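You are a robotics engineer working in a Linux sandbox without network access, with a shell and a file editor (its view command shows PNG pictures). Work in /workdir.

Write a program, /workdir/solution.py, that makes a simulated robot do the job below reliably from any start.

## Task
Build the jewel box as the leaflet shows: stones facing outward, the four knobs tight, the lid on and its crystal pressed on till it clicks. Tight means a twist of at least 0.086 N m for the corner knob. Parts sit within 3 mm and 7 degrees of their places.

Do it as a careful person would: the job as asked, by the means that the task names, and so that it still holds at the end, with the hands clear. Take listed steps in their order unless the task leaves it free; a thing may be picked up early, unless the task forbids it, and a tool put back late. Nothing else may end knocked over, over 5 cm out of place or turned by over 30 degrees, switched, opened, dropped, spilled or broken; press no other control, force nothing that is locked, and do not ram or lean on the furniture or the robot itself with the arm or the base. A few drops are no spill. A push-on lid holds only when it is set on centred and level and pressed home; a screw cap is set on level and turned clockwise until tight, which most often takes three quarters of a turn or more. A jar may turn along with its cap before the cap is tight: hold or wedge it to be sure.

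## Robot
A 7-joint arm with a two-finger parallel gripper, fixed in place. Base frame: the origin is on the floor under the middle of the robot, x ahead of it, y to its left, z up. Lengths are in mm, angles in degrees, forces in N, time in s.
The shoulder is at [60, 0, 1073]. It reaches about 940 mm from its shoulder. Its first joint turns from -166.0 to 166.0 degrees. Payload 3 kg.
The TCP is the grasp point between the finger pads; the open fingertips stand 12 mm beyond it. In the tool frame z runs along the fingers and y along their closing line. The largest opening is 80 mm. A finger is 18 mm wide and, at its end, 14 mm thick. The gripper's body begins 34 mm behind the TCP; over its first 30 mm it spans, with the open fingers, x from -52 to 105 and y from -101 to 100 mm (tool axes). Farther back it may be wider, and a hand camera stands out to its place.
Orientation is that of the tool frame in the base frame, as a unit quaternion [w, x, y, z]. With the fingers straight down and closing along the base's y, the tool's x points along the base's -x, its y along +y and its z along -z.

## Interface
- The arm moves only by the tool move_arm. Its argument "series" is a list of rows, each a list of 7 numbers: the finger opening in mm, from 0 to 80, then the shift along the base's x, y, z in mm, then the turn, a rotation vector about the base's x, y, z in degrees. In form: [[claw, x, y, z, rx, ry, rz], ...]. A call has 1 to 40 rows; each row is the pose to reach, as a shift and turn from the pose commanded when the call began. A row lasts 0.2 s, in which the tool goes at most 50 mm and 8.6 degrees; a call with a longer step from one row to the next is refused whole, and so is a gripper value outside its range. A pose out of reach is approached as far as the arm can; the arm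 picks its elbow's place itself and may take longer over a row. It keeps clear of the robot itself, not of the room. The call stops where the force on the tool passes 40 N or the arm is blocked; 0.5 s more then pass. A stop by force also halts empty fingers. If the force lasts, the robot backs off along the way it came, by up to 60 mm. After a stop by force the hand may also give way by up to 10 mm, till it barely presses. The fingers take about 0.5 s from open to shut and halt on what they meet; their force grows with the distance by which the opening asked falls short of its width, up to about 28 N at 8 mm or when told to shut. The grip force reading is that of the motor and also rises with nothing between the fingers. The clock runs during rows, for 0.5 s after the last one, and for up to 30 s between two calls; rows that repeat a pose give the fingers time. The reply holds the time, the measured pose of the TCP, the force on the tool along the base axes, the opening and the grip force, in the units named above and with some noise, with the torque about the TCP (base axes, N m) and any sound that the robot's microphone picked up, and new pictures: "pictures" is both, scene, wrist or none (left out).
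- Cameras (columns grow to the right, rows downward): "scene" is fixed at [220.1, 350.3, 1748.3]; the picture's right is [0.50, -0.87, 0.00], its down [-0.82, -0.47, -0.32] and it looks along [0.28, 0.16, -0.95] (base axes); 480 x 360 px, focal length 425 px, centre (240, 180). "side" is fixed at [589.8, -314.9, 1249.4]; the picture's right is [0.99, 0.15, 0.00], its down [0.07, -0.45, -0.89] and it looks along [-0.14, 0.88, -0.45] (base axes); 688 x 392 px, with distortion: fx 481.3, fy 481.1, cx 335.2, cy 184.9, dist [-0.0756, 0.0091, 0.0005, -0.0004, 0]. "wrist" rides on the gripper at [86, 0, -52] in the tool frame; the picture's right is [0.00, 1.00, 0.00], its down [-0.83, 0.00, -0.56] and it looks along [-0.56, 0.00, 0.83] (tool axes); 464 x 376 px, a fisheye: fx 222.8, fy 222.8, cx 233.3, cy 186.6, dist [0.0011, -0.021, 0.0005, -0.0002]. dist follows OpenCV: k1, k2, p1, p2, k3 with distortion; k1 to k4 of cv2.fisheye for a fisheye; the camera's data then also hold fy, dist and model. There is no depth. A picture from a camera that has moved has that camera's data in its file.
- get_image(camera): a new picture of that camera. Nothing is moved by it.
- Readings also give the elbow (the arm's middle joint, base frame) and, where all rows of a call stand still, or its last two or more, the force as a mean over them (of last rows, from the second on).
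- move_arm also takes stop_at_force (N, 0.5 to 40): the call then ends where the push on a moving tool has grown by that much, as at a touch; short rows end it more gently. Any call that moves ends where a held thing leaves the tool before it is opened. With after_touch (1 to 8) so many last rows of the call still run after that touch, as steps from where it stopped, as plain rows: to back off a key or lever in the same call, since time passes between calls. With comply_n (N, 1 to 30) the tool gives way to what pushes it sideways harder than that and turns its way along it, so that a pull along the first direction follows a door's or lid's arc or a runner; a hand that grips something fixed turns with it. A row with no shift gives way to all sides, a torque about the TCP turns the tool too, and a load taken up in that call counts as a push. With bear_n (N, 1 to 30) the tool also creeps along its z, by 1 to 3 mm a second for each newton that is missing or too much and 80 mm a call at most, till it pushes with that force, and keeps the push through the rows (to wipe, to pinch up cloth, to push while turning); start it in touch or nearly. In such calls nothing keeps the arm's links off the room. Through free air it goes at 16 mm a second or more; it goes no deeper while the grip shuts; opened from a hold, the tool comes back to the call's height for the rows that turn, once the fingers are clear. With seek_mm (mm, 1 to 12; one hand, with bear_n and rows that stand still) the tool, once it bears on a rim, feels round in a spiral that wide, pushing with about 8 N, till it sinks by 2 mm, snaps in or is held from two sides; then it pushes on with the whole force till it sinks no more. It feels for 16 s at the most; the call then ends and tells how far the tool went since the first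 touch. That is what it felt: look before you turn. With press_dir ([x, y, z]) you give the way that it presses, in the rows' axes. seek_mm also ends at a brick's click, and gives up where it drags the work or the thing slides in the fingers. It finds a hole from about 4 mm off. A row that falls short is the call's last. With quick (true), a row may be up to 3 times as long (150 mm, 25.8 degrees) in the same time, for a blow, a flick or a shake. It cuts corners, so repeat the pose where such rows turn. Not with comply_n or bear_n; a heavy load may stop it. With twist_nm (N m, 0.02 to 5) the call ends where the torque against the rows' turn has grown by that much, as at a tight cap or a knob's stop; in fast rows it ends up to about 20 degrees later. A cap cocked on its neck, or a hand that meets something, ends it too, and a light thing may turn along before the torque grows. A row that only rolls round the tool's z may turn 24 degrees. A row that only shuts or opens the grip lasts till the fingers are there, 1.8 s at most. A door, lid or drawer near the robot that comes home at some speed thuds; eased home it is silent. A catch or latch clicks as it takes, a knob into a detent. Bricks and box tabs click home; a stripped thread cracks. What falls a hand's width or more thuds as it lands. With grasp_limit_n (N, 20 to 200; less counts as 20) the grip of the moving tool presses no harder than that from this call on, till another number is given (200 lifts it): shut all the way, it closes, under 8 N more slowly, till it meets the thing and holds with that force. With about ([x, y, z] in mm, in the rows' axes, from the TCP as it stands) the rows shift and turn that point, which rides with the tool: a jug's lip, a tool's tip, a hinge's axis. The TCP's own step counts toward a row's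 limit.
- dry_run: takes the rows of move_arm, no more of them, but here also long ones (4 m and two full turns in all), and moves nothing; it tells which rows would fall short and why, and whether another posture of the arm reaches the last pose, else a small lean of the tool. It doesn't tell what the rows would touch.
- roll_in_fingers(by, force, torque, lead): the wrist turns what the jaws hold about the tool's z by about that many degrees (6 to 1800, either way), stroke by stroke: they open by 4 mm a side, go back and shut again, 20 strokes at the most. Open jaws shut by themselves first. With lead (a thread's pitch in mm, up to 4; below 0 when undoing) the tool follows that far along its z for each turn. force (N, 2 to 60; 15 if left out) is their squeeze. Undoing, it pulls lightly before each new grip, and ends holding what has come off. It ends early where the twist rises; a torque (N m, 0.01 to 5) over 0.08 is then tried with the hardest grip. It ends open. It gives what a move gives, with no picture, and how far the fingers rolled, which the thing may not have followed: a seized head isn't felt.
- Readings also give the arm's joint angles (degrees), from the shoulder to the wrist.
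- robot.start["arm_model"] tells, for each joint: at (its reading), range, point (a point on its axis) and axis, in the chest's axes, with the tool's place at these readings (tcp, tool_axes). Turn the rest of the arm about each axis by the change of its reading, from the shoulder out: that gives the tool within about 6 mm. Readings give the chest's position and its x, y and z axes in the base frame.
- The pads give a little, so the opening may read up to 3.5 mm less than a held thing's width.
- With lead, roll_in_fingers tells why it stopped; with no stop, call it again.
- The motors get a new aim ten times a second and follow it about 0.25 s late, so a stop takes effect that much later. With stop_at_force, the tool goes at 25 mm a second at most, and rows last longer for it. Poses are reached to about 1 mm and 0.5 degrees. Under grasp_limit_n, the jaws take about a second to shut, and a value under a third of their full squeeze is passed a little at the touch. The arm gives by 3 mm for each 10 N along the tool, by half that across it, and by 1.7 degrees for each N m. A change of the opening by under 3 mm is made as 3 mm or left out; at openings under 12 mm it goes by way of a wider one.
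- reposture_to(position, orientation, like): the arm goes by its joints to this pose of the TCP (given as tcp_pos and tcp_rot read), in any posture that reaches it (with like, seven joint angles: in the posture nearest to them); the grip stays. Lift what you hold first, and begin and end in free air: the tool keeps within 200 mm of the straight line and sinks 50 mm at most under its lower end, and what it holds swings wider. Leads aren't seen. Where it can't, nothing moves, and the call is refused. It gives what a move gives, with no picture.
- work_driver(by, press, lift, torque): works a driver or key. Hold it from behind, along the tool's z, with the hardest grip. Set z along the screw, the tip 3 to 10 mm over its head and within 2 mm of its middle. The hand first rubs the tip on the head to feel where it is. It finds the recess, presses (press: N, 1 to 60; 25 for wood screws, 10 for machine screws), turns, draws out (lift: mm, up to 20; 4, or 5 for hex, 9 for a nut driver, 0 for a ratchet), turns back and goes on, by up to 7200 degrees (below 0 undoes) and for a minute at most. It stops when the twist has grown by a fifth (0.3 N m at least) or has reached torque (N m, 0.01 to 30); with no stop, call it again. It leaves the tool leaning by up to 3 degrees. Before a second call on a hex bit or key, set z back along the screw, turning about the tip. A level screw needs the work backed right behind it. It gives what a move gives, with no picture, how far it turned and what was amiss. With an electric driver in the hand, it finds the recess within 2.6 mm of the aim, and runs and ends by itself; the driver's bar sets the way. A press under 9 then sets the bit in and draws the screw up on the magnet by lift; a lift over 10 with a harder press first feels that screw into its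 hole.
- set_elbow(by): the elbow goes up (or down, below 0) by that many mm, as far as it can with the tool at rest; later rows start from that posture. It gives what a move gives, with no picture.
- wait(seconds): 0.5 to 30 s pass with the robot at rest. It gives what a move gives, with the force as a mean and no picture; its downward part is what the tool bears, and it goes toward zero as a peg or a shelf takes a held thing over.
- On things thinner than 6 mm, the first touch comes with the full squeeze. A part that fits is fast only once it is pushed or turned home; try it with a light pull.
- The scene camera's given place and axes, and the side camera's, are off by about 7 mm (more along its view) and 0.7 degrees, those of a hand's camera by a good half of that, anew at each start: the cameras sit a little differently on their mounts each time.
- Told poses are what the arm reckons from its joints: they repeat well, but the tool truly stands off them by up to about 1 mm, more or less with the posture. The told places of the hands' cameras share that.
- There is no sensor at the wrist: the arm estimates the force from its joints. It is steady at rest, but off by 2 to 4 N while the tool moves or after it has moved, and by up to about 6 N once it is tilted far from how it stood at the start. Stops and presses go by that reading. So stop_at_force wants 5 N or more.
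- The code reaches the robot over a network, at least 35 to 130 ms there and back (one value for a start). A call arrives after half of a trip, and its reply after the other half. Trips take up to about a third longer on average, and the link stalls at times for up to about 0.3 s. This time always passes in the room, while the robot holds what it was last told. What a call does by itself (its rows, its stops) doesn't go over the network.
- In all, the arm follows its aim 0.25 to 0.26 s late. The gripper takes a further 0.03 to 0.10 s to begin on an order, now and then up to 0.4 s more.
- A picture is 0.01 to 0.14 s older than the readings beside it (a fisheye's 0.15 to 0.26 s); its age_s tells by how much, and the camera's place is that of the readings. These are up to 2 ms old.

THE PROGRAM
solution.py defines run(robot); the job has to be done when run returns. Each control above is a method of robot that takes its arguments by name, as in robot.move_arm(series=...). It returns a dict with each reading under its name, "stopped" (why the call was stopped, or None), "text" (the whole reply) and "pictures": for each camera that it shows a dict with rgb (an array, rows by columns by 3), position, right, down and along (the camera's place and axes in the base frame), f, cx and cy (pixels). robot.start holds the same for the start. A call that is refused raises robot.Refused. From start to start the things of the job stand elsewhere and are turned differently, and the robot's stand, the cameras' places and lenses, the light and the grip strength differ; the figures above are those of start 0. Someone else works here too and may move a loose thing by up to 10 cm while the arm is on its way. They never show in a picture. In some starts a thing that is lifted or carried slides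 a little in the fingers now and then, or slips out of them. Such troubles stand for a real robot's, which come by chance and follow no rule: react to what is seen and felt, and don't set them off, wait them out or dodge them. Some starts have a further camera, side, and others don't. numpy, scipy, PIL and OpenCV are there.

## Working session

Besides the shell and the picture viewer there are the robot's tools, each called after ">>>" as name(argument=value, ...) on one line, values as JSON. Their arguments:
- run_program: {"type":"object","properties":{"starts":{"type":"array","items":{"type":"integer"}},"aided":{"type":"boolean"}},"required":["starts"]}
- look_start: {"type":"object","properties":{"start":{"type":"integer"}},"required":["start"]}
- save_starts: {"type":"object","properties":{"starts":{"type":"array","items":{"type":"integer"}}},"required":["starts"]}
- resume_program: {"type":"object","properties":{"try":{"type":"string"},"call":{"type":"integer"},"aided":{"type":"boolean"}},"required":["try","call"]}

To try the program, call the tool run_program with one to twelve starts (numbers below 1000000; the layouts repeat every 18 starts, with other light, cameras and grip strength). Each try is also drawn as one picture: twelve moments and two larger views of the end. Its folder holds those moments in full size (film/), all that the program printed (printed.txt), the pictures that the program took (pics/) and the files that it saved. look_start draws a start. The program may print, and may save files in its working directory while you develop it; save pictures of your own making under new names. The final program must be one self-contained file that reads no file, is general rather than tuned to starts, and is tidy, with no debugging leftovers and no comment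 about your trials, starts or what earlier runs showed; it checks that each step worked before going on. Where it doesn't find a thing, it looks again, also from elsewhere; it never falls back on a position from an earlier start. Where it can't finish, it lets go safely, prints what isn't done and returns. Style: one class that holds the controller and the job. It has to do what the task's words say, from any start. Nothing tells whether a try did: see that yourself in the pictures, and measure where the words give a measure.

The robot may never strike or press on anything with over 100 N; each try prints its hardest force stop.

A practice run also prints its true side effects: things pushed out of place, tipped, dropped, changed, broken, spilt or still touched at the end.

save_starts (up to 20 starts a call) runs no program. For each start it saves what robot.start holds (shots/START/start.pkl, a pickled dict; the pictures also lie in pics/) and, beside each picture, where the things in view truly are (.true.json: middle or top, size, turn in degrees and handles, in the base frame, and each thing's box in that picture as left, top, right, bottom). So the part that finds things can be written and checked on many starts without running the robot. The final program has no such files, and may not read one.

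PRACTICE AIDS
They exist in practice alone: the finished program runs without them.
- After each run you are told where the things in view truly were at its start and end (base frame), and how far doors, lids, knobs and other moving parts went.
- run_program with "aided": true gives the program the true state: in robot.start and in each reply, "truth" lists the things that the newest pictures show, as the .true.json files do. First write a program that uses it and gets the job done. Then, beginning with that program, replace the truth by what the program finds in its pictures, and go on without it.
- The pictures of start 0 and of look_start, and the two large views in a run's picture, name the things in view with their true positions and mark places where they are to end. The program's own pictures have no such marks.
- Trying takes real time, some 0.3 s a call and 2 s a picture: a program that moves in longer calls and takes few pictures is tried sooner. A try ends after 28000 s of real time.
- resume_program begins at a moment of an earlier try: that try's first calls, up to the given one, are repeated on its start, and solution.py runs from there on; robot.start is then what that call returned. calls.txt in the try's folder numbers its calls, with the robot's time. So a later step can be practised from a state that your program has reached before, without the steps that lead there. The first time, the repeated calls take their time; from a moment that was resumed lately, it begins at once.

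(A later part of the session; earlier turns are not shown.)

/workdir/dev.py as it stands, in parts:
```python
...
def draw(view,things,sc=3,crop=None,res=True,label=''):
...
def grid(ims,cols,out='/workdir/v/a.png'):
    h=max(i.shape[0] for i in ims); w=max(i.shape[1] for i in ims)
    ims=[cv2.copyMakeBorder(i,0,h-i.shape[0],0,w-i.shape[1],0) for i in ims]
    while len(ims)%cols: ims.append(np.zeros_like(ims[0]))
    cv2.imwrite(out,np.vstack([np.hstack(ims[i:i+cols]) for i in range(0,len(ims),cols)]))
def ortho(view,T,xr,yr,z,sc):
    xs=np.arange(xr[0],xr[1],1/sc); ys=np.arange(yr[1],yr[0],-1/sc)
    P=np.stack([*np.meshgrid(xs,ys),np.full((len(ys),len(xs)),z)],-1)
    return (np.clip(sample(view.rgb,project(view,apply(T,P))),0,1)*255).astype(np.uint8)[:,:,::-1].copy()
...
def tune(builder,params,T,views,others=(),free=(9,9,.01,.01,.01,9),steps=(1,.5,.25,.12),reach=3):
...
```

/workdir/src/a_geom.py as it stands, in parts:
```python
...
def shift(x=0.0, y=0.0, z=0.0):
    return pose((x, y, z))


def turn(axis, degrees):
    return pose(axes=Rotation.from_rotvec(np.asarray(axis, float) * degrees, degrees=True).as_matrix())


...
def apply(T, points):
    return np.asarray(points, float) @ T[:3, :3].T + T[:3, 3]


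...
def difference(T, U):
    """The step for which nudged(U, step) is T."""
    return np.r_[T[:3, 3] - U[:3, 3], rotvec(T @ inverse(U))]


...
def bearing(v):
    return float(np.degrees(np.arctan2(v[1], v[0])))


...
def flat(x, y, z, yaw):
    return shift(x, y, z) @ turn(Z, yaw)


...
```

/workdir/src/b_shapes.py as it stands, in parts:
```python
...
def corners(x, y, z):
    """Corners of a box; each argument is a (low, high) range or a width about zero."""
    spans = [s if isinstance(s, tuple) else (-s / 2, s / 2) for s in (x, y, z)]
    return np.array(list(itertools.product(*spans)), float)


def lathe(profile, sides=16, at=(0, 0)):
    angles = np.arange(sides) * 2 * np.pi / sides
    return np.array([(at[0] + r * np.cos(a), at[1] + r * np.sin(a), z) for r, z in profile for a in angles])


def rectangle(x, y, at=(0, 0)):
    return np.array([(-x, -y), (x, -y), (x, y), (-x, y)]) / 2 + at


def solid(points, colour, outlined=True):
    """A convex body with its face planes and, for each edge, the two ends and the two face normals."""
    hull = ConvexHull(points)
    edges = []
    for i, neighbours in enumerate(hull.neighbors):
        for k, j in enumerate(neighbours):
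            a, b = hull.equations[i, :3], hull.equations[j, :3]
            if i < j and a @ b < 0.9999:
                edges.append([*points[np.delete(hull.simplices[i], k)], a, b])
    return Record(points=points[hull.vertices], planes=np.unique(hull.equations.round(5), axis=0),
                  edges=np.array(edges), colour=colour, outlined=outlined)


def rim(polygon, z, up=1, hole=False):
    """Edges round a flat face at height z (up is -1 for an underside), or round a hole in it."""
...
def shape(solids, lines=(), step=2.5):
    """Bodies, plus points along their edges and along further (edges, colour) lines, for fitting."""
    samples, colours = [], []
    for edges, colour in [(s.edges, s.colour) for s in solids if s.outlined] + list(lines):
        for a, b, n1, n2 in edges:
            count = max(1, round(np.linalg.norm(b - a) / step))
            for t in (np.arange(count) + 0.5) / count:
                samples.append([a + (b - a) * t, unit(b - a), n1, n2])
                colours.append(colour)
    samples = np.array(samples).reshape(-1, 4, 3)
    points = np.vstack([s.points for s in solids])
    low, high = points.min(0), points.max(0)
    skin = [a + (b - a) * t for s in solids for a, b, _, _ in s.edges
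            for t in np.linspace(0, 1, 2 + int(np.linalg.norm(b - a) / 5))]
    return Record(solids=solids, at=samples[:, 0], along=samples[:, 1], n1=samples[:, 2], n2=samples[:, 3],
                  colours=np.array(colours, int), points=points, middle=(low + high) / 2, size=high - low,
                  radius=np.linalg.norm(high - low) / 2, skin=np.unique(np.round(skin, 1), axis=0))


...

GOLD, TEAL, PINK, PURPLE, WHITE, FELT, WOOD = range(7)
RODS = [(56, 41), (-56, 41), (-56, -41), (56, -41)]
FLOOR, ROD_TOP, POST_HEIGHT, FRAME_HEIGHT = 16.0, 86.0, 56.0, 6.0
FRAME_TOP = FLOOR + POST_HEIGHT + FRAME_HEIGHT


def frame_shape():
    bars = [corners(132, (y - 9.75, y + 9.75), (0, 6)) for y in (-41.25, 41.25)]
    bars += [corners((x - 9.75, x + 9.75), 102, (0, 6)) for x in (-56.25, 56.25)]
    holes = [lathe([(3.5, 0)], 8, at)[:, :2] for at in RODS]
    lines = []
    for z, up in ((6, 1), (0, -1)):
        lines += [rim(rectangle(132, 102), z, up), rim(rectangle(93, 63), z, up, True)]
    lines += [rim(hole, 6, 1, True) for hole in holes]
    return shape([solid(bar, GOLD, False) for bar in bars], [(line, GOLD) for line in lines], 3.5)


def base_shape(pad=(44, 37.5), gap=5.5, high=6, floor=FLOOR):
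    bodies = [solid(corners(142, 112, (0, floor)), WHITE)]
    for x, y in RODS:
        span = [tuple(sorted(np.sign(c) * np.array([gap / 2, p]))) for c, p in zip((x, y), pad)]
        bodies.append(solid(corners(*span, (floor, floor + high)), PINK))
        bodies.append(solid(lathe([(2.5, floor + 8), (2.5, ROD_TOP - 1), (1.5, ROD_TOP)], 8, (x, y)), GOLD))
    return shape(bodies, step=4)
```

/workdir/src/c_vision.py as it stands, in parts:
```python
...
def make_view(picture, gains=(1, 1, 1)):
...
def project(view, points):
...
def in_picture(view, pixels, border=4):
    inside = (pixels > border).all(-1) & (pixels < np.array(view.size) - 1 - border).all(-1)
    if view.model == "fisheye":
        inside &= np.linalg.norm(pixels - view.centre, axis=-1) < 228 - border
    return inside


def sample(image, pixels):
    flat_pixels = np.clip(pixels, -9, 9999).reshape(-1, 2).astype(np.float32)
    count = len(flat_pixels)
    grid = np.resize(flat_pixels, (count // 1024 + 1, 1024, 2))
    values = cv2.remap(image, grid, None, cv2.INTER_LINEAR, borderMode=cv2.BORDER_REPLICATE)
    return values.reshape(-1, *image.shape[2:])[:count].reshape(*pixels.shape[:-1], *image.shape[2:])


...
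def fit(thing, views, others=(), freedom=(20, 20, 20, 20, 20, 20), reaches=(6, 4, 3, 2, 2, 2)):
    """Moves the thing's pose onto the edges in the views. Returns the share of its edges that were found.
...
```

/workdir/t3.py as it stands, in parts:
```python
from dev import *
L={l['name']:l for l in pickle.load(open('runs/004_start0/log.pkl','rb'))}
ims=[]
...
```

View /workdir/v/a.png

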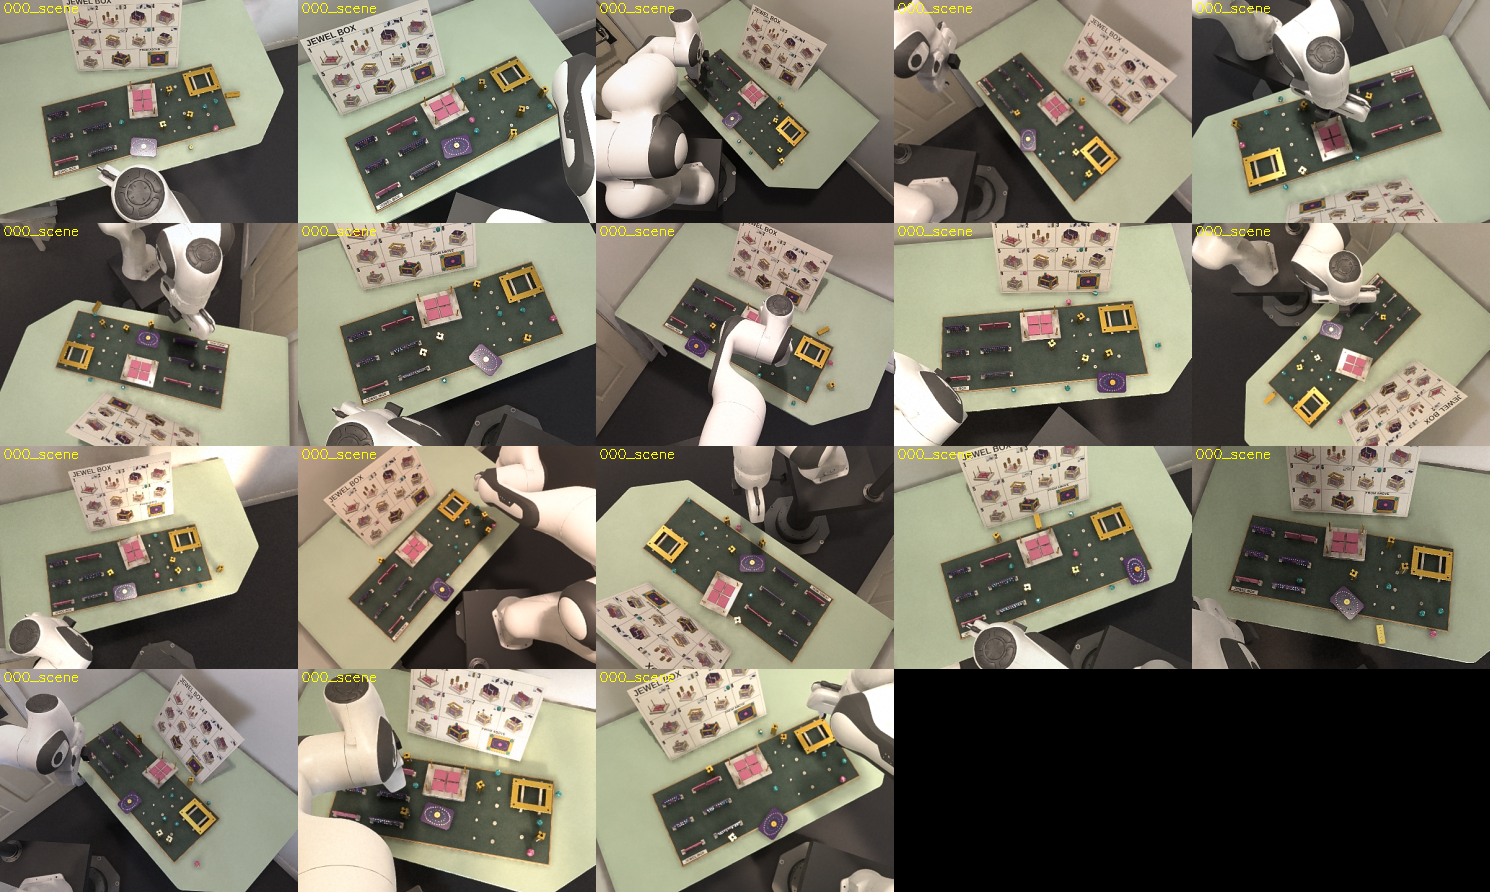

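```bash
cd /workdir && for r in 003 004 005; do python - <<E
import pickle
L=pickle.load(open('runs/${r}_start0/log.pkl','rb'))
print('$r',[l['name']+('' if l.get('cam','wrist')=='wrist' else ':'+l['cam']) for l in L])
E
done; python - <<'E'
from dev import *
m=pickle.load(open('m0z.pkl','rb')); print(difference(m,np.eye(4)))
L={l['name']:l for l in pickle.load(open('runs/004_start0/log.pkl','rb'))}
ims=[np.ascontiguousarray(l['pic']['rgb'][60:330,60:410,::-1]) for n,l in L.items() if l['pic']['rgb'].shape[0]==376][:16]
for im,n in zip(ims,[n for n,l in L.items() if l['pic']['rgb'].shape[0]==376]): cv2.putText(im,n,(3,12),0,.45,(0,255,255),1)
grid(ims,4)
E
```

```text
003 ['base_far', 'base_top', 'base_obl', 'cornerpost1_obl', 'cornerpost1_top', 'cornerknob0_obl', 'cornerknob0_top', 'topframe0_obl', 'topframe0_top', 'jewelboxlid0_obl', 'jewelboxlid0_top', 'longpanel0_obl', 'longpanel0_top', 'shortpanel0_obl', 'shortpanel0_top', 'longdivider0_obl', 'longdivider0_top', 'shortdivider0_obl', 'shortdivider0_top', 'cornerpost3_obl', 'cornerpost3_top', 'cornerknob2_obl', 'cornerknob2_top', 'leaflet']
004 ['post_pre', 'post_held', 'post_a:side', 'post_w', 'post_b:side', 'post_c:side', 'post_d:side', 'post_e:side', 'post_f:side', 'post_g:side', 'knob_pre', 'knob_held', 'knob_a:side', 'knob_w', 'knob_b:side', 'knob_c:side', 'knob_d:side', 'knob_e:side', 'knob_f:side', 'knob_g:side', 'crystal_pre', 'crystal_held', 'crystal_a:side', 'crystal_w', 'crystal_b:side', 'crystal_c:side', 'crystal_d:side', 'crystal_e:side', 'crystal_f:side', 'crystal_g:side', 'lid_pre', 'lid_held', 'lid_a:side', 'lid_w', 'lid_b:side', 'lid_c:side', 'lid_d:side', 'lid_e:side', 'lid_f:side', 'lid_g:side', 'lp_pre', 'lp_held', 'lp_a:side', 'lp_w', 'lp_b:side', 'lp_c:side', 'lp_d:side', 'lp_e:side', 'lp_f:side',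 'lp_g:side', 'sd_pre', 'sd_held', 'sd_a:side', 'sd_w', 'sd_b:side', 'sd_c:side', 'sd_d:side', 'sd_e:side', 'sd_f:side', 'sd_g:side']
005 ['cal45_0', 'cal-15_1', 'cal45_2', 'cal105_3', 'cal165_4', 'cal225_5', 'calp135_25', 'calp135_-20', 'calp45_-25', 'calp45_0', 'mid', 'frame-30', 'frame46', 'frame136', 'frame200', 'sv0', 'sv1', 'sv2', 'sv3', 'sv4', 'sv5', 'rod', 'hand_p:side', 'hand_q:side', 'lid_pre', 'lid_held', 'lid_up', 'lid_a:side', 'lid_c:side', 'lid_f:side', 'lid_back', 'lp_pre', 'lp_held', 'lp_up', 'lp_a:side', 'lp_f:side', 'lp_back', 'frame_pre', 'frame_held', 'frame_up', 'frame_a:side', 'frame_c:side', 'frame_back']
[-0.45  3.04 -4.79  0.13 -0.36  0.17]
```

View /workdir/v/a.png

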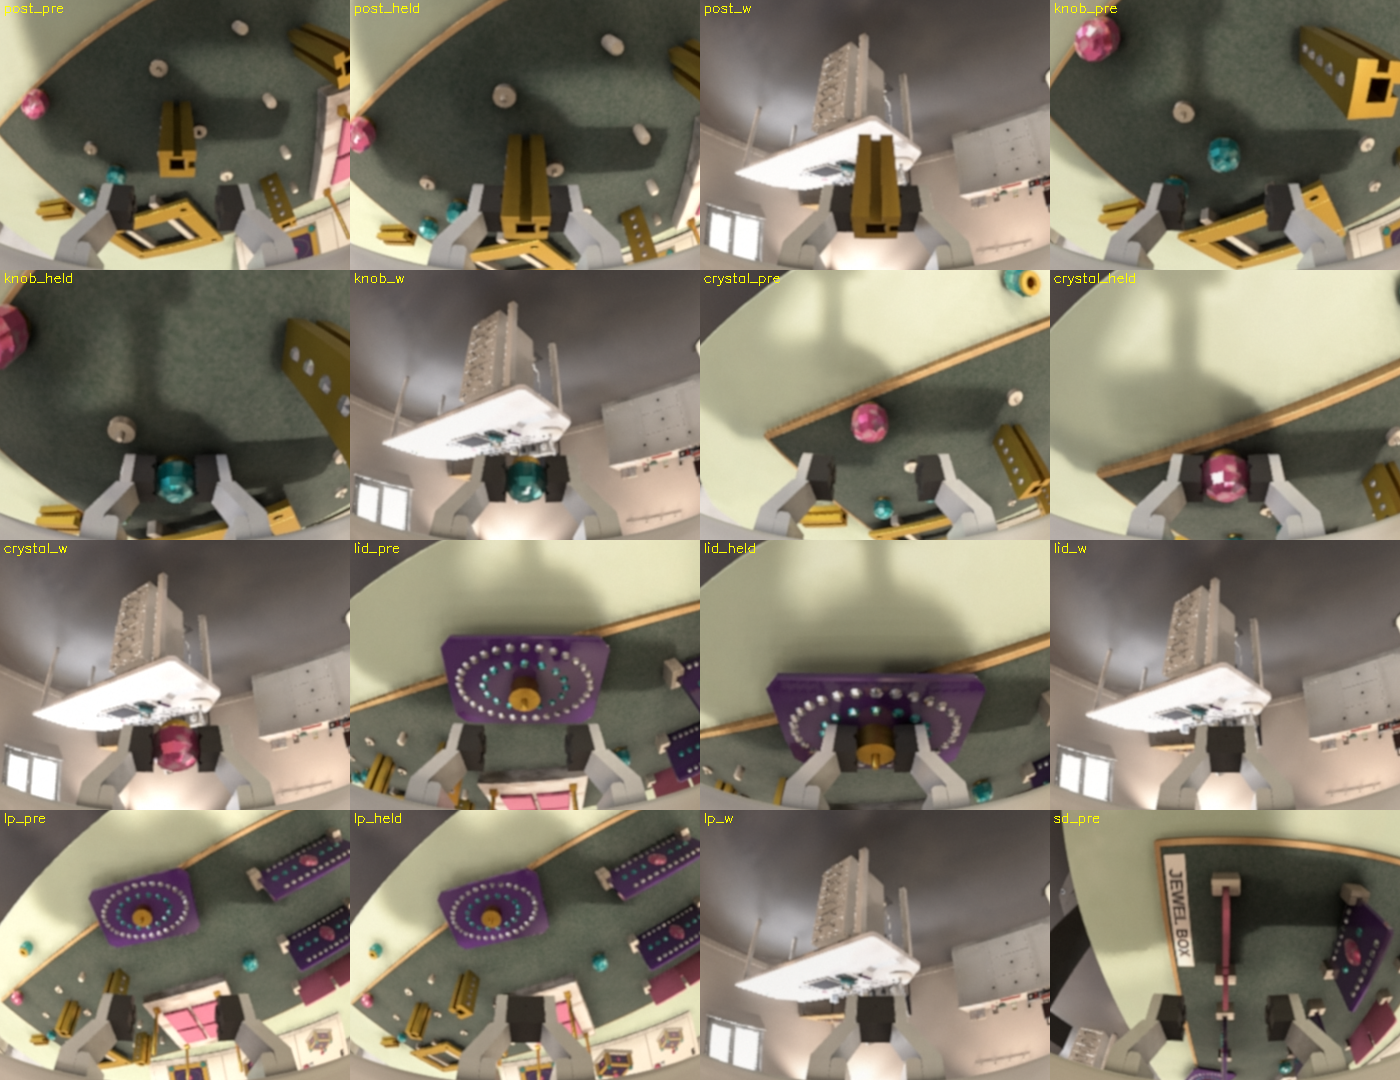

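```bash
cd /workdir && python - <<'E'
import json
for t in json.load(open('shots/0/pics/000_scene.true.json'))['things']: print(t['name'],t['centre'],t['size'],t['yaw'],t['tilt'],t['foot_top_z'])
E
cat > t4.py <<'E'
from dev import *
m=pickle.load(open('m0z.pkl','rb'))
L={}
for r in ('003','004','005'):
    for l in pickle.load(open(f'runs/{r}_start0/log.pkl','rb')): L[r+l['name']]=l
def V(n):
    v=make_view(L[n]['pic']); v.eye=v.told@m; return v
def gem(colour,r=9.4,z0=3.5,z1=7,z2=15,top=20,rt=5.5,rb=7.5,rc=7.5):
    return shape([solid(lathe([(rb,z0),(r,z1),(r,z2),(rt,top)],12),colour),solid(lathe([(rc,0),(rc,z0)],12),GOLD)],step=2)
ims=[]
vs=[V(n) for n in ('003cornerknob0_obl','003cornerknob0_top','004knob_pre','004knob_held')]
k=tune(lambda **p:gem(TEAL,**p),dict(r=9.4,z1=7,z2=15,top=20,rt=5.5,rb=7.5),flat(634,318,748,0),vs[:3])
ims+=[draw(v,[k],6,(apply(k.pose,(0,0,10)),30)) for v in vs]
vs=[V(n) for n in ('004crystal_pre','004knob_pre','004post_pre','004crystal_held')]
c=Record(shape=gem(PINK,r=11,z0=3,z1=7,z2=17,top=23,rt=6,rb=8.5,rc=8.5),pose=flat(*L['004crystal_held']['p'][:2],748,0)); fit(c,vs[:3],(),(9,9,.01,.01,.01,9))
c=tune(lambda **p:gem(PINK,z0=3,rc=8.5,**p),dict(r=11,z1=7,z2=17,top=23,rt=6,rb=8.5),c.pose,vs[:3])
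ims+=[draw(v,[c],6,(apply(c.pose,(0,0,10)),30)) for v in vs]
for n in ('004knob_a','004knob_c','004crystal_a','004crystal_c'):
    ims.append(cv2.resize(L[n]['pic']['rgb'][150:240,295:385,::-1],None,fx=4,fy=4,interpolation=cv2.INTER_CUBIC))
grid(ims,4)
E
python t4.py
```

```text
marble base [531.0, 544.0, 791.0] [142.0, 112.0, 86.0] -145.0 0 [748.0, 834.0]
corner post [613.0, 471.0, 776.0] [20.0, 20.0, 56.0] 47.0 0 [748.0, 804.0]
corner post [562.0, 353.0, 776.0] [20.0, 20.0, 56.0] 106.0 0 [748.0, 804.0]
corner post [476.0, 423.0, 776.0] [20.0, 20.0, 56.0] -133.0 0 [748.0, 804.0]
corner post [742.0, 240.0, 750.0] [20.0, 20.0, 56.0] 171.0 90 [740.0, 760.0]
long panel [282.0, 572.0, 776.0] [99.0, 4.0, 55.0] -44.0 0 [748.0, 803.0]
short panel [248.0, 731.0, 776.0] [69.0, 4.0, 55.0] -44.0 0 [748.0, 803.0]
long panel [345.0, 637.0, 776.0] [99.0, 4.0, 55.0] -44.0 0 [748.0, 803.0]
short panel [311.0, 796.0, 776.0] [69.0, 4.0, 55.0] -44.0 0 [748.0, 803.0]
long divider [408.0, 701.0, 770.0] [105.0, 3.0, 44.0] -44.0 0 [748.0, 792.0]
short divider [186.0, 667.0, 770.0] [75.0, 3.0, 44.0] -44.0 0 [748.0, 792.0]
jewel box lid [373.0, 446.0, 762.0] [100.0, 70.0, 28.0] -64.0 0 [748.0, 776.0]
top frame [726.0, 378.0, 763.0] [132.0, 102.0, 6.0] -44.0 0 [760.0, 766.0]
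corner knob [634.0, 318.0, 758.0] [19.0, 19.0, 20.0] 12.0 0 [748.0, 768.0]
corner knob [677.0, 291.0, 758.0] [19.0, 19.0, 20.0] -36.0 0 [748.0, 768.0]
corner knob [462.0, 290.0, 750.0] [19.0, 19.0, 20.0] 106.0 180 [740.0, 760.0]
{'r': 8.9, 'z1': 5.48, 'z2': 16.25, 'top': 19.5, 'rt': 5.5, 'rb': 7.75} 0.451 [635.59 317.35 748.    -4.16   0.  ]
{'r': 11, 'z1': 5.75, 'z2': 15.88, 'top': 20.75, 'rt': 8, 'rb': 8.75} 0.584 [576.95 241.27 748.    -2.89   0.  ]
```

View /workdir/v/a.png

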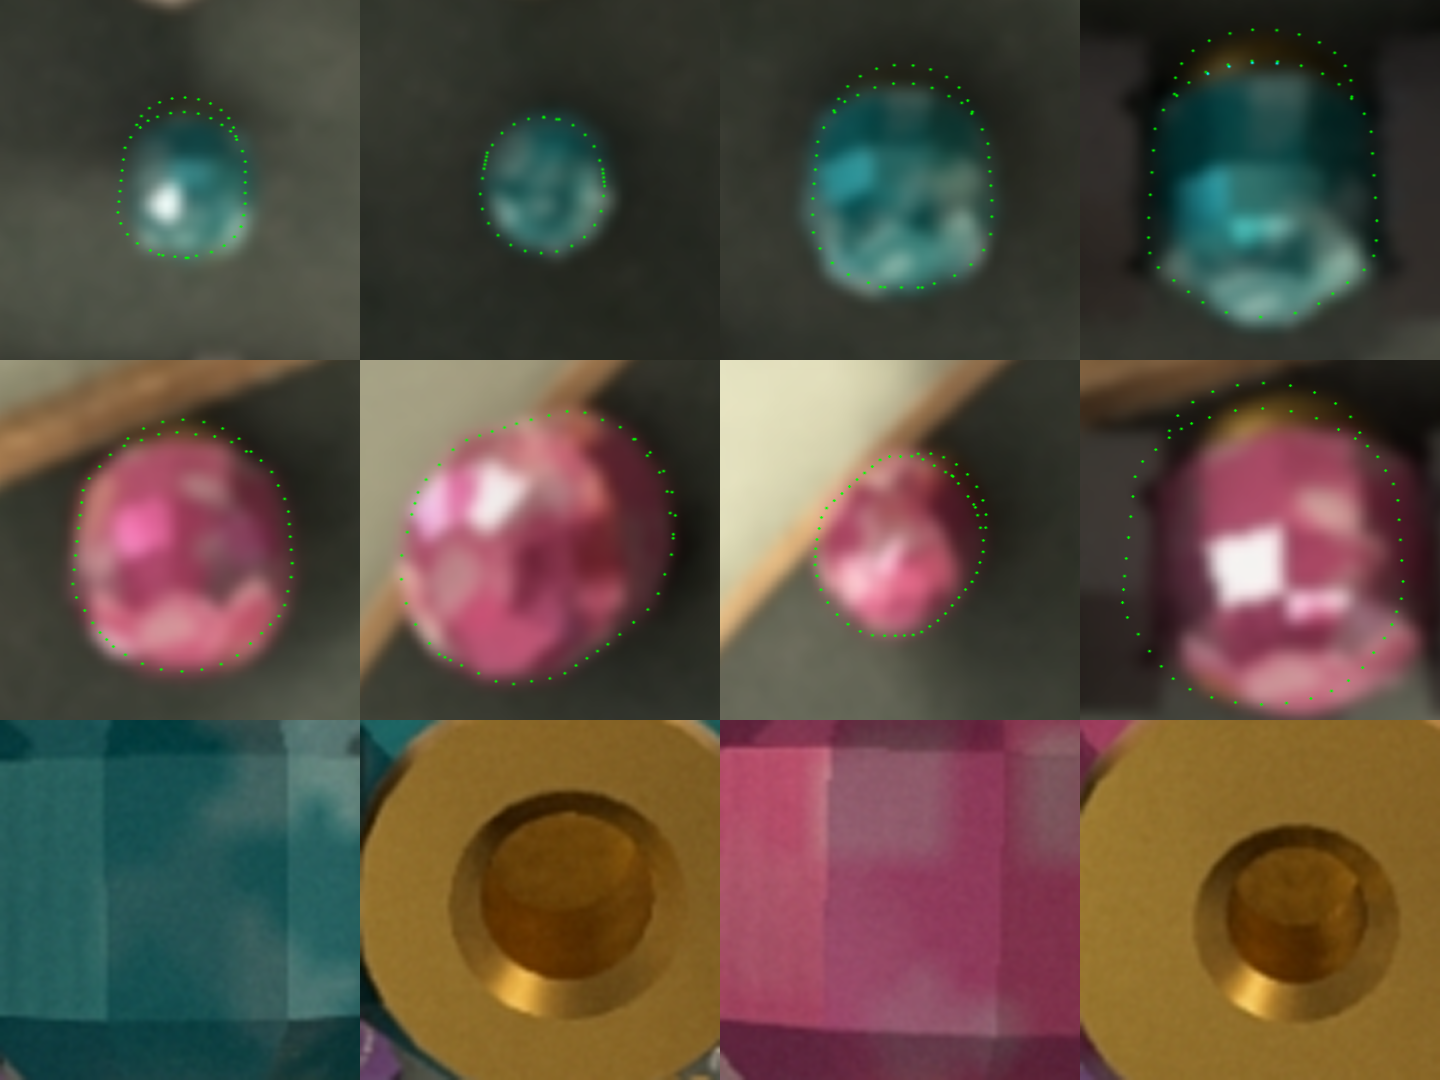

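```bash
cd /workdir && python - <<'E'
from dev import *
L={l['name']:l for l in pickle.load(open('runs/004_start0/log.pkl','rb'))}
ims=[]
for n in ('knob_a','crystal_a','knob_b','crystal_b'):
    ims.append(np.ascontiguousarray(L[n]['pic']['rgb'][0:330,170:520,::-1]))
grid(ims,4)
E
```

```text
(no output)
```

View /workdir/v/a.png

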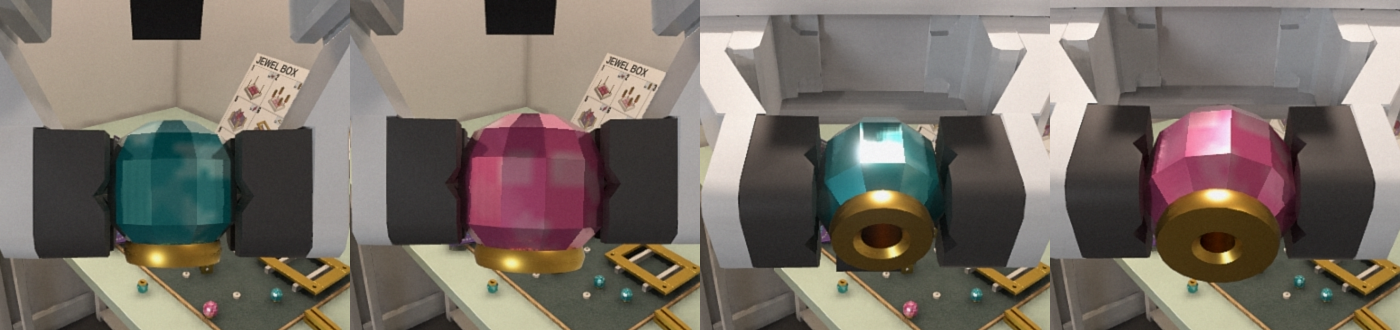

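```bash
cd /workdir
python - <<'E'
s=open('src/b_shapes.py').read()
s=s[:s.index("GOLD, TEAL")]
s=s.replace('''    skin = [a + (b - a) * t for s in solids for a, b, _, _ in s.edges
            for t in np.linspace(0, 1, 2 + int(np.linalg.norm(b - a) / 5))]
''','').replace(''', skin=np.unique(np.round(skin, 1), axis=0))''',''', skin=np.vstack([s.skin for s in solids]))''')
s=s.replace('''    return Record(points=points[hull.vertices], planes=np.unique(hull.equations.round(5), axis=0),
                  edges=np.array(edges), colour=colour, outlined=outlined)
''','''    skin = [a + (b - a) * t for a, b, _, _ in edges for t in np.linspace(0, 1, 2 + int(np.linalg.norm(b - a) / 6))]
    return Record(points=points[hull.vertices], planes=np.unique(hull.equations.round(5), axis=0),
                  edges=np.array(edges), skin=np.unique(np.round(skin, 1), axis=0), colour=colour, outlined=outlined)
''')
s+='''GOLD, TEAL, PINK, PURPLE, WHITE, FELT, WOOD = range(7)
RODS = [(56, 41), (-56, 41), (-56, -41), (56, -41)]
FLOOR, ROD_TOP, POST_HEIGHT, FRAME_HEIGHT = 16.0, 86.0, 56.0, 6.0
FRAME_TOP = FLOOR + POST_HEIGHT + FRAME_HEIGHT
MAT_SIZE, MAT_THICKNESS = np.array([727.0, 290.0]), 8.0


def base_shape():
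    bodies = [solid(corners(142, 112, (0, FLOOR)), WHITE)]
    for x, y in RODS:
        span = [tuple(sorted(np.sign(c) * np.array([2.75, p]))) for c, p in zip((x, y), (44, 37.5))]
        bodies.append(solid(corners(*span, (FLOOR, FLOOR + 6)), PINK))
        bodies.append(solid(lathe([(2.5, FLOOR + 8), (2.5, ROD_TOP - 1), (1.5, ROD_TOP)], 8, (x, y)), GOLD))
    return shape(bodies, step=4)


def frame_shape():
    bars = [corners(132, (y - 9.75, y + 9.75), (0, FRAME_HEIGHT)) for y in (-41.25, 41.25)]
    bars += [corners((x - 9.75, x + 9.75), 102, (0, FRAME_HEIGHT)) for x in (-56.25, 56.25)]
    lines = [rim(lathe([(3.5, 0)], 8, at)[:, :2], FRAME_HEIGHT, 1, True) for at in RODS]
    for z, up in ((FRAME_HEIGHT, 1), (0, -1)):
        lines += [rim(rectangle(132, 102), z, up), rim(rectangle(93, 63), z, up, True)]
    return shape([solid(bar, GOLD, False) for bar in bars], [(line, GOLD) for line in lines], 3.5)


def post_shape():
    """The grooves are in the faces toward +x and +y."""
    ends = [(rim(rectangle(8.8, 8.8), z, up, True), GOLD) for z, up in ((POST_HEIGHT, 1), (0, -1))]
    return shape([solid(corners(20, 20, (0, POST_HEIGHT)), GOLD)], ends, 2)


def plate_shape(length, thickness, height, colour):
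    """A panel or divider; a panel's stones face toward -y."""
    points = np.vstack([corners(length, thickness, (2.5, height)), corners(length - 4, 2, (0, 1))])
    return shape([solid(points, colour)])


def gem_shape(profile, colour):
    """A knob or the crystal: a faceted barrel on a gold collar."""
    radius, collar = profile[0]
    return shape([solid(lathe(profile, 12), colour), solid(lathe([(radius, 0), (radius, collar)], 12), GOLD)], step=2)


def lid_shape(low=4.0, high=8.0, boss=21.0, cut=4.0, radius=8.8):
    plate = np.vstack([corners(100, 70 - 2 * cut, (low, high)), corners(100 - 2 * cut, 70, (low, high))])
    return shape([solid(plate, PURPLE), solid(corners(90, 60, (0, low)), PURPLE, False),
                  solid(lathe([(radius, high), (radius, boss)]), GOLD), solid(lathe([(2, boss), (2, 28)], 8), GOLD)])


def mat_shape():
    """The kit's mat, from the middle of its top, with its racks, pegs and bars."""
    fittings = [lathe([(3.5, 0), (3.5, 12)], 6, (125.5, y)) for y in (82, 17, -44, -103)]
    for at in [(185.5, y) for y in (82, 21, -40, -101)] + [(275.5, -70)]:
        fittings.append(lathe([(6, 0), (6, 3), (1.5, 9)], 6, at))
    fittings += [corners((x - 4, x + 4), (15, 125), (0, 12)) for x in (263.5, 323.5)]
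    for (x, half), y in itertools.product(((-159.5, 50), (-294.5, 35)), (-98, -8, 82)):
        fittings += [corners((x + end - 7, x + end + 7), (y - 9, y + 9), (0, 13)) for end in (-half, half)]
    bodies = [solid(corners(*MAT_SIZE, (-MAT_THICKNESS, 0)), FELT, False)]
    bodies += [solid(points, WHITE, False) for points in fittings]
    return shape(bodies, [(rim(rectangle(*(MAT_SIZE - 8)), 0), FELT)], 12)


def hand_boxes(opening):
    """The hand as (low corner, high corner) boxes in the tool's axes."""
    half = opening / 2
    finger = [((-9, half, -7), (9, half + 14, 12)), ((-11, half + 8, -20), (11, half + 20, -5)),
              ((-11, half + 10, -34), (11, half + 28, -18))]
    other = [((a[0], -b[1], a[2]), (b[0], -a[1], b[2])) for a, b in finger]
    body = [((-22, -101, -50), (22, 101, -34)), ((-32, -101, -105), (32, 101, -50)),
            ((-52, -18, -105), (-22, 18, -42)), ((-55, -55, -300), (55, 55, -100)),
            ((30, -16, -105), (85, 16, -62)), ((82, -16, -90), (109, 16, -47))]
    return np.array(finger + other + body, float)
'''
open('src/b_shapes.py','w').write(s)
E
cat > t5.py <<'E'
from dev import *
def hit(v,px,z):
    d=v.eye[:3,:3]@np.r_[(np.array(px)-v.centre)/v.focal,1]; o=v.eye[:3,3]; return o+d*(z-o[2])/d[2]
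def leaf(w=340,h=210,lean=25):
    return shape([solid(apply(turn(X,-lean),corners(w,(0,1),(0,h))),WHITE)],step=8)
ims=[]
for i,bl,br in [(10,(134,134),(279,111)),(1,(61,190),(237,129)),(3,(274,113),(409,192)),(17,(68,118),(232,52)),(16,(177,79),(374,94))]:
    s=pickle.load(open(f'shots/{i}/start.pkl','rb')); v=make_view(s['pictures']['scene']); v.eye=v.told
    a,b=hit(v,bl,740),hit(v,br,740); print(i,np.linalg.norm(a-b))
    t=tune(leaf,dict(w=np.linalg.norm(a-b),h=210,lean=25),flat(*(a+b)/2,bearing(b-a)),[v],steps=(8,4,2,1),reach=8)
    ims.append(draw(v,[t],1))
grid(ims,3)
E
python t5.py
```

```text
10 441.5581137120416
{'w': np.float64(444.56), 'h': 196, 'lean': 27} 0.397 [585.08 586.18 740.   -46.49   0.  ]
1 420.65851761147644
{'w': np.float64(424.66), 'h': 198, 'lean': 29} 0.254 [404.81 549.96 740.   -49.97   0.  ]
3 466.38064328387725
{'w': np.float64(405.38), 'h': 188, 'lean': 25} 0.221 [731.59 572.14 740.   -25.38   0.  ]
17 439.2670464119741
{'w': np.float64(441.27), 'h': 210, 'lean': 25} 0.285 [474.16 801.08 740.   -44.12   0.  ]
16 453.01123813522366
{'w': np.float64(430.01), 'h': 202, 'lean': 29} 0.256 [595.85 624.89 740.   -33.79   0.  ]
```

View /workdir/v/a.png

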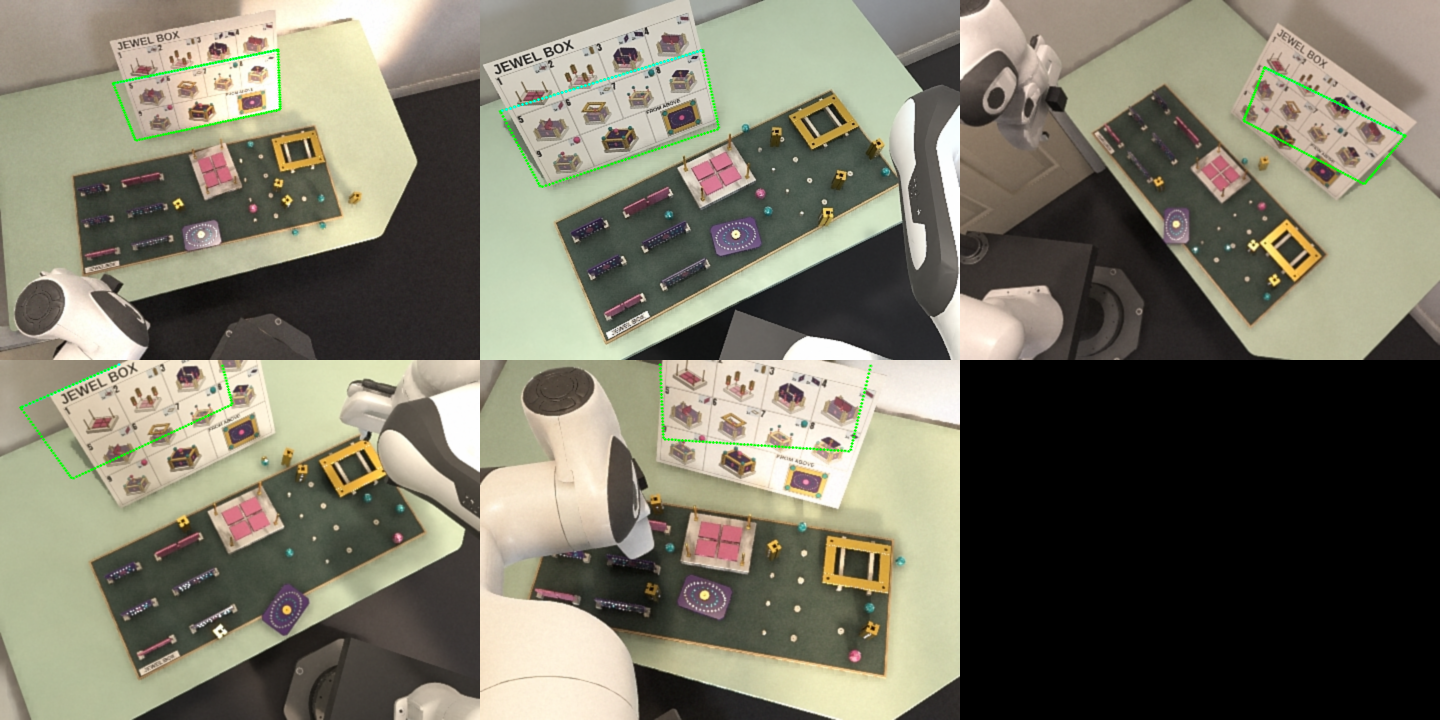

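```bash
cd /workdir && cat > t5.py <<'E'
from dev import *
from scipy.optimize import least_squares
D={10:[(110,40),(275,11),(280,109),(135,140)],1:[(3,65),(209,-2),(238,129),(61,187)],3:[(317,23),(454,107),(405,198),(273,123)]}
ims=[]
for i,c in D.items():
    s=pickle.load(open(f'shots/{i}/start.pkl','rb')); v=make_view(s['pictures']['scene']); v.eye=v.told
    def T(p): return flat(p[0],p[1],740,p[2])@turn(X,90-p[5])
    def f(p): return (project(v,apply(T(p),[(-p[3]/2,p[4],0),(p[3]/2,p[4],0),(p[3]/2,0,0),(-p[3]/2,0,0)]))-c).ravel()
    r=least_squares(f,[550,580,-45,430,300,25]); print(i,r.x,r.fun)
    im=ortho(v,T(r.x),(-230,230),(-10,370),0,1)
    for k in range(-200,201,50): cv2.line(im,(230+k,372),(230+k,380),(0,0,255))
    for k in range(0,351,50): cv2.line(im,(0,370-k),(8,370-k),(0,0,255))
    ims.append(im)
grid(ims,3)
E
python t5.py
```

```text
10 [589.25 581.42 -48.04 444.92 280.57  43.76] [-1.99  0.13 -1.73  0.61  2.35  1.4   1.88 -2.2 ]
1 [406.62 546.31 -49.15 422.29 291.15  36.26] [-1.97 -2.07 -0.65  3.19  1.26 -1.78  1.81  0.6 ]
3 [702.75 550.99 -27.06 450.73 298.19  62.52] [ 0.97  9.78  7.48 -3.8  -4.45 -2.95 -4.72 -2.68]
```

View /workdir/v/a.png

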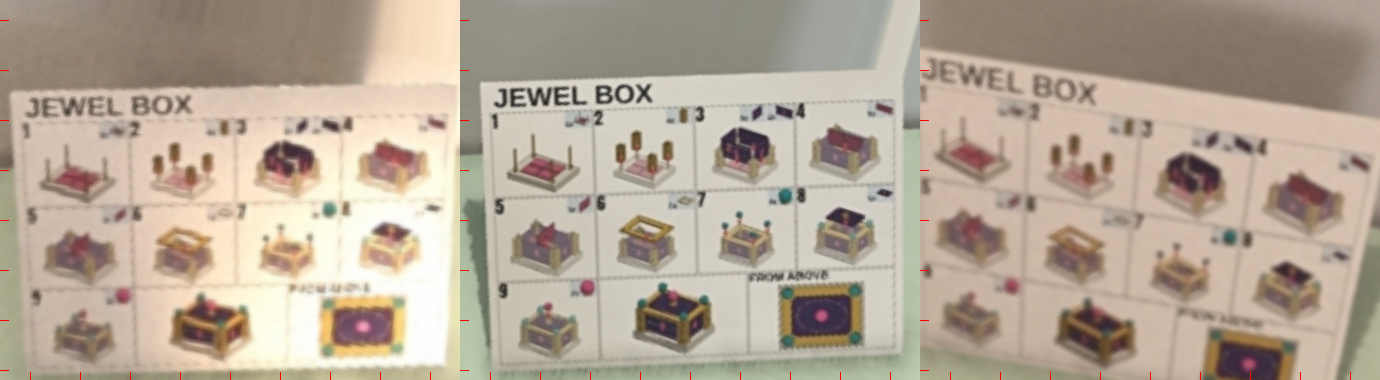

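```bash
cd /workdir && cat > t5.py <<'E'
from dev import *
from scipy.optimize import minimize
import json
ims=[]
for i in (0,1,3,4,6,8):
    s=pickle.load(open(f'shots/{i}/start.pkl','rb'))
    print(i,{k:(p.get('model'),p.get('dist')) for k,p in s['pictures'].items() if k=='scene'},end=' ')
    L=pickle.load(open(f'runs/007_start{i}/log.pkl','rb'))
    f=[t for t in json.load(open(f'shots/{i}/pics/000_scene.true.json'))['things'] if t['name']=='top frame'][0]
    M=flat(*f['centre'][:2],748,f['yaw'])@shift(-293.5,-70,0)
    vs=[make_view(s['pictures']['scene'])]+[make_view(l['pic']) for l in L]
    for v in vs: v.eye=v.told; v.g=cv2.GaussianBlur(np.log(v.raw.mean(2)+.05),(0,0),1.0); v.g=v.g-cv2.GaussianBlur(v.g,(0,0),6)
    P=np.stack([*np.meshgrid(np.arange(-250,250,4.),np.arange(10,170,4.)),np.zeros((40,125))],-1)
    def T(p): return M@flat(0,p[0],-8,p[1])@turn(X,90-p[2])
    def sc(p):
        W=apply(T(p),P); A=[]
        for v in vs:
            px=project(v,W); ok=in_picture(v,px)&((px[...,1]<300)|(v.model!='fisheye')); A.append(sample(v.g,px)*ok)
        A=np.array(A); return -((A.sum(0)**2).sum()-(A**2).sum())/(A**2).sum()
    c=min(((y,a,l) for y in range(180,260,8) for a in range(-16,17,4) for l in (20,30,40,50)),key=sc)
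    r=minimize(sc,c,method='Nelder-Mead',options=dict(xatol=.3,initial_simplex=np.array(c)+np.r_[np.zeros((1,3)),3*np.eye(3)])); print(r.x,r.fun)
    im=ortho(vs[0],T(r.x),(-280,280),(-30,350),0,.8)
    for k in range(-250,251,50): cv2.line(im,(int((280+k)*.8),275),(int((280+k)*.8),285),(0,0,255))
    for k in range(0,351,50): cv2.line(im,(0,int((350-k)*.8)),(8,int((350-k)*.8)),(0,0,255))
    ims.append(im)
grid(ims,3)
E
python t5.py
```

```text
0 {'scene': (None, None)} [217.73 -14.32  30.61] -1.0056827068328857
1 {'scene': (None, None)} [176.85 -15.02  30.82] -0.592830240726471
3 {'scene': (None, None)} [238.23   4.42  37.41] -0.7690660953521729
4 {'scene': (None, None)} [228.5   -6.12  29.46] -1.0630265474319458
6 {'scene': (None, None)} [202.63  -6.86  33.15] -0.9117320775985718
8 {'scene': (None, None)} [218.26  -5.89  21.14] -1.0595060586929321
```

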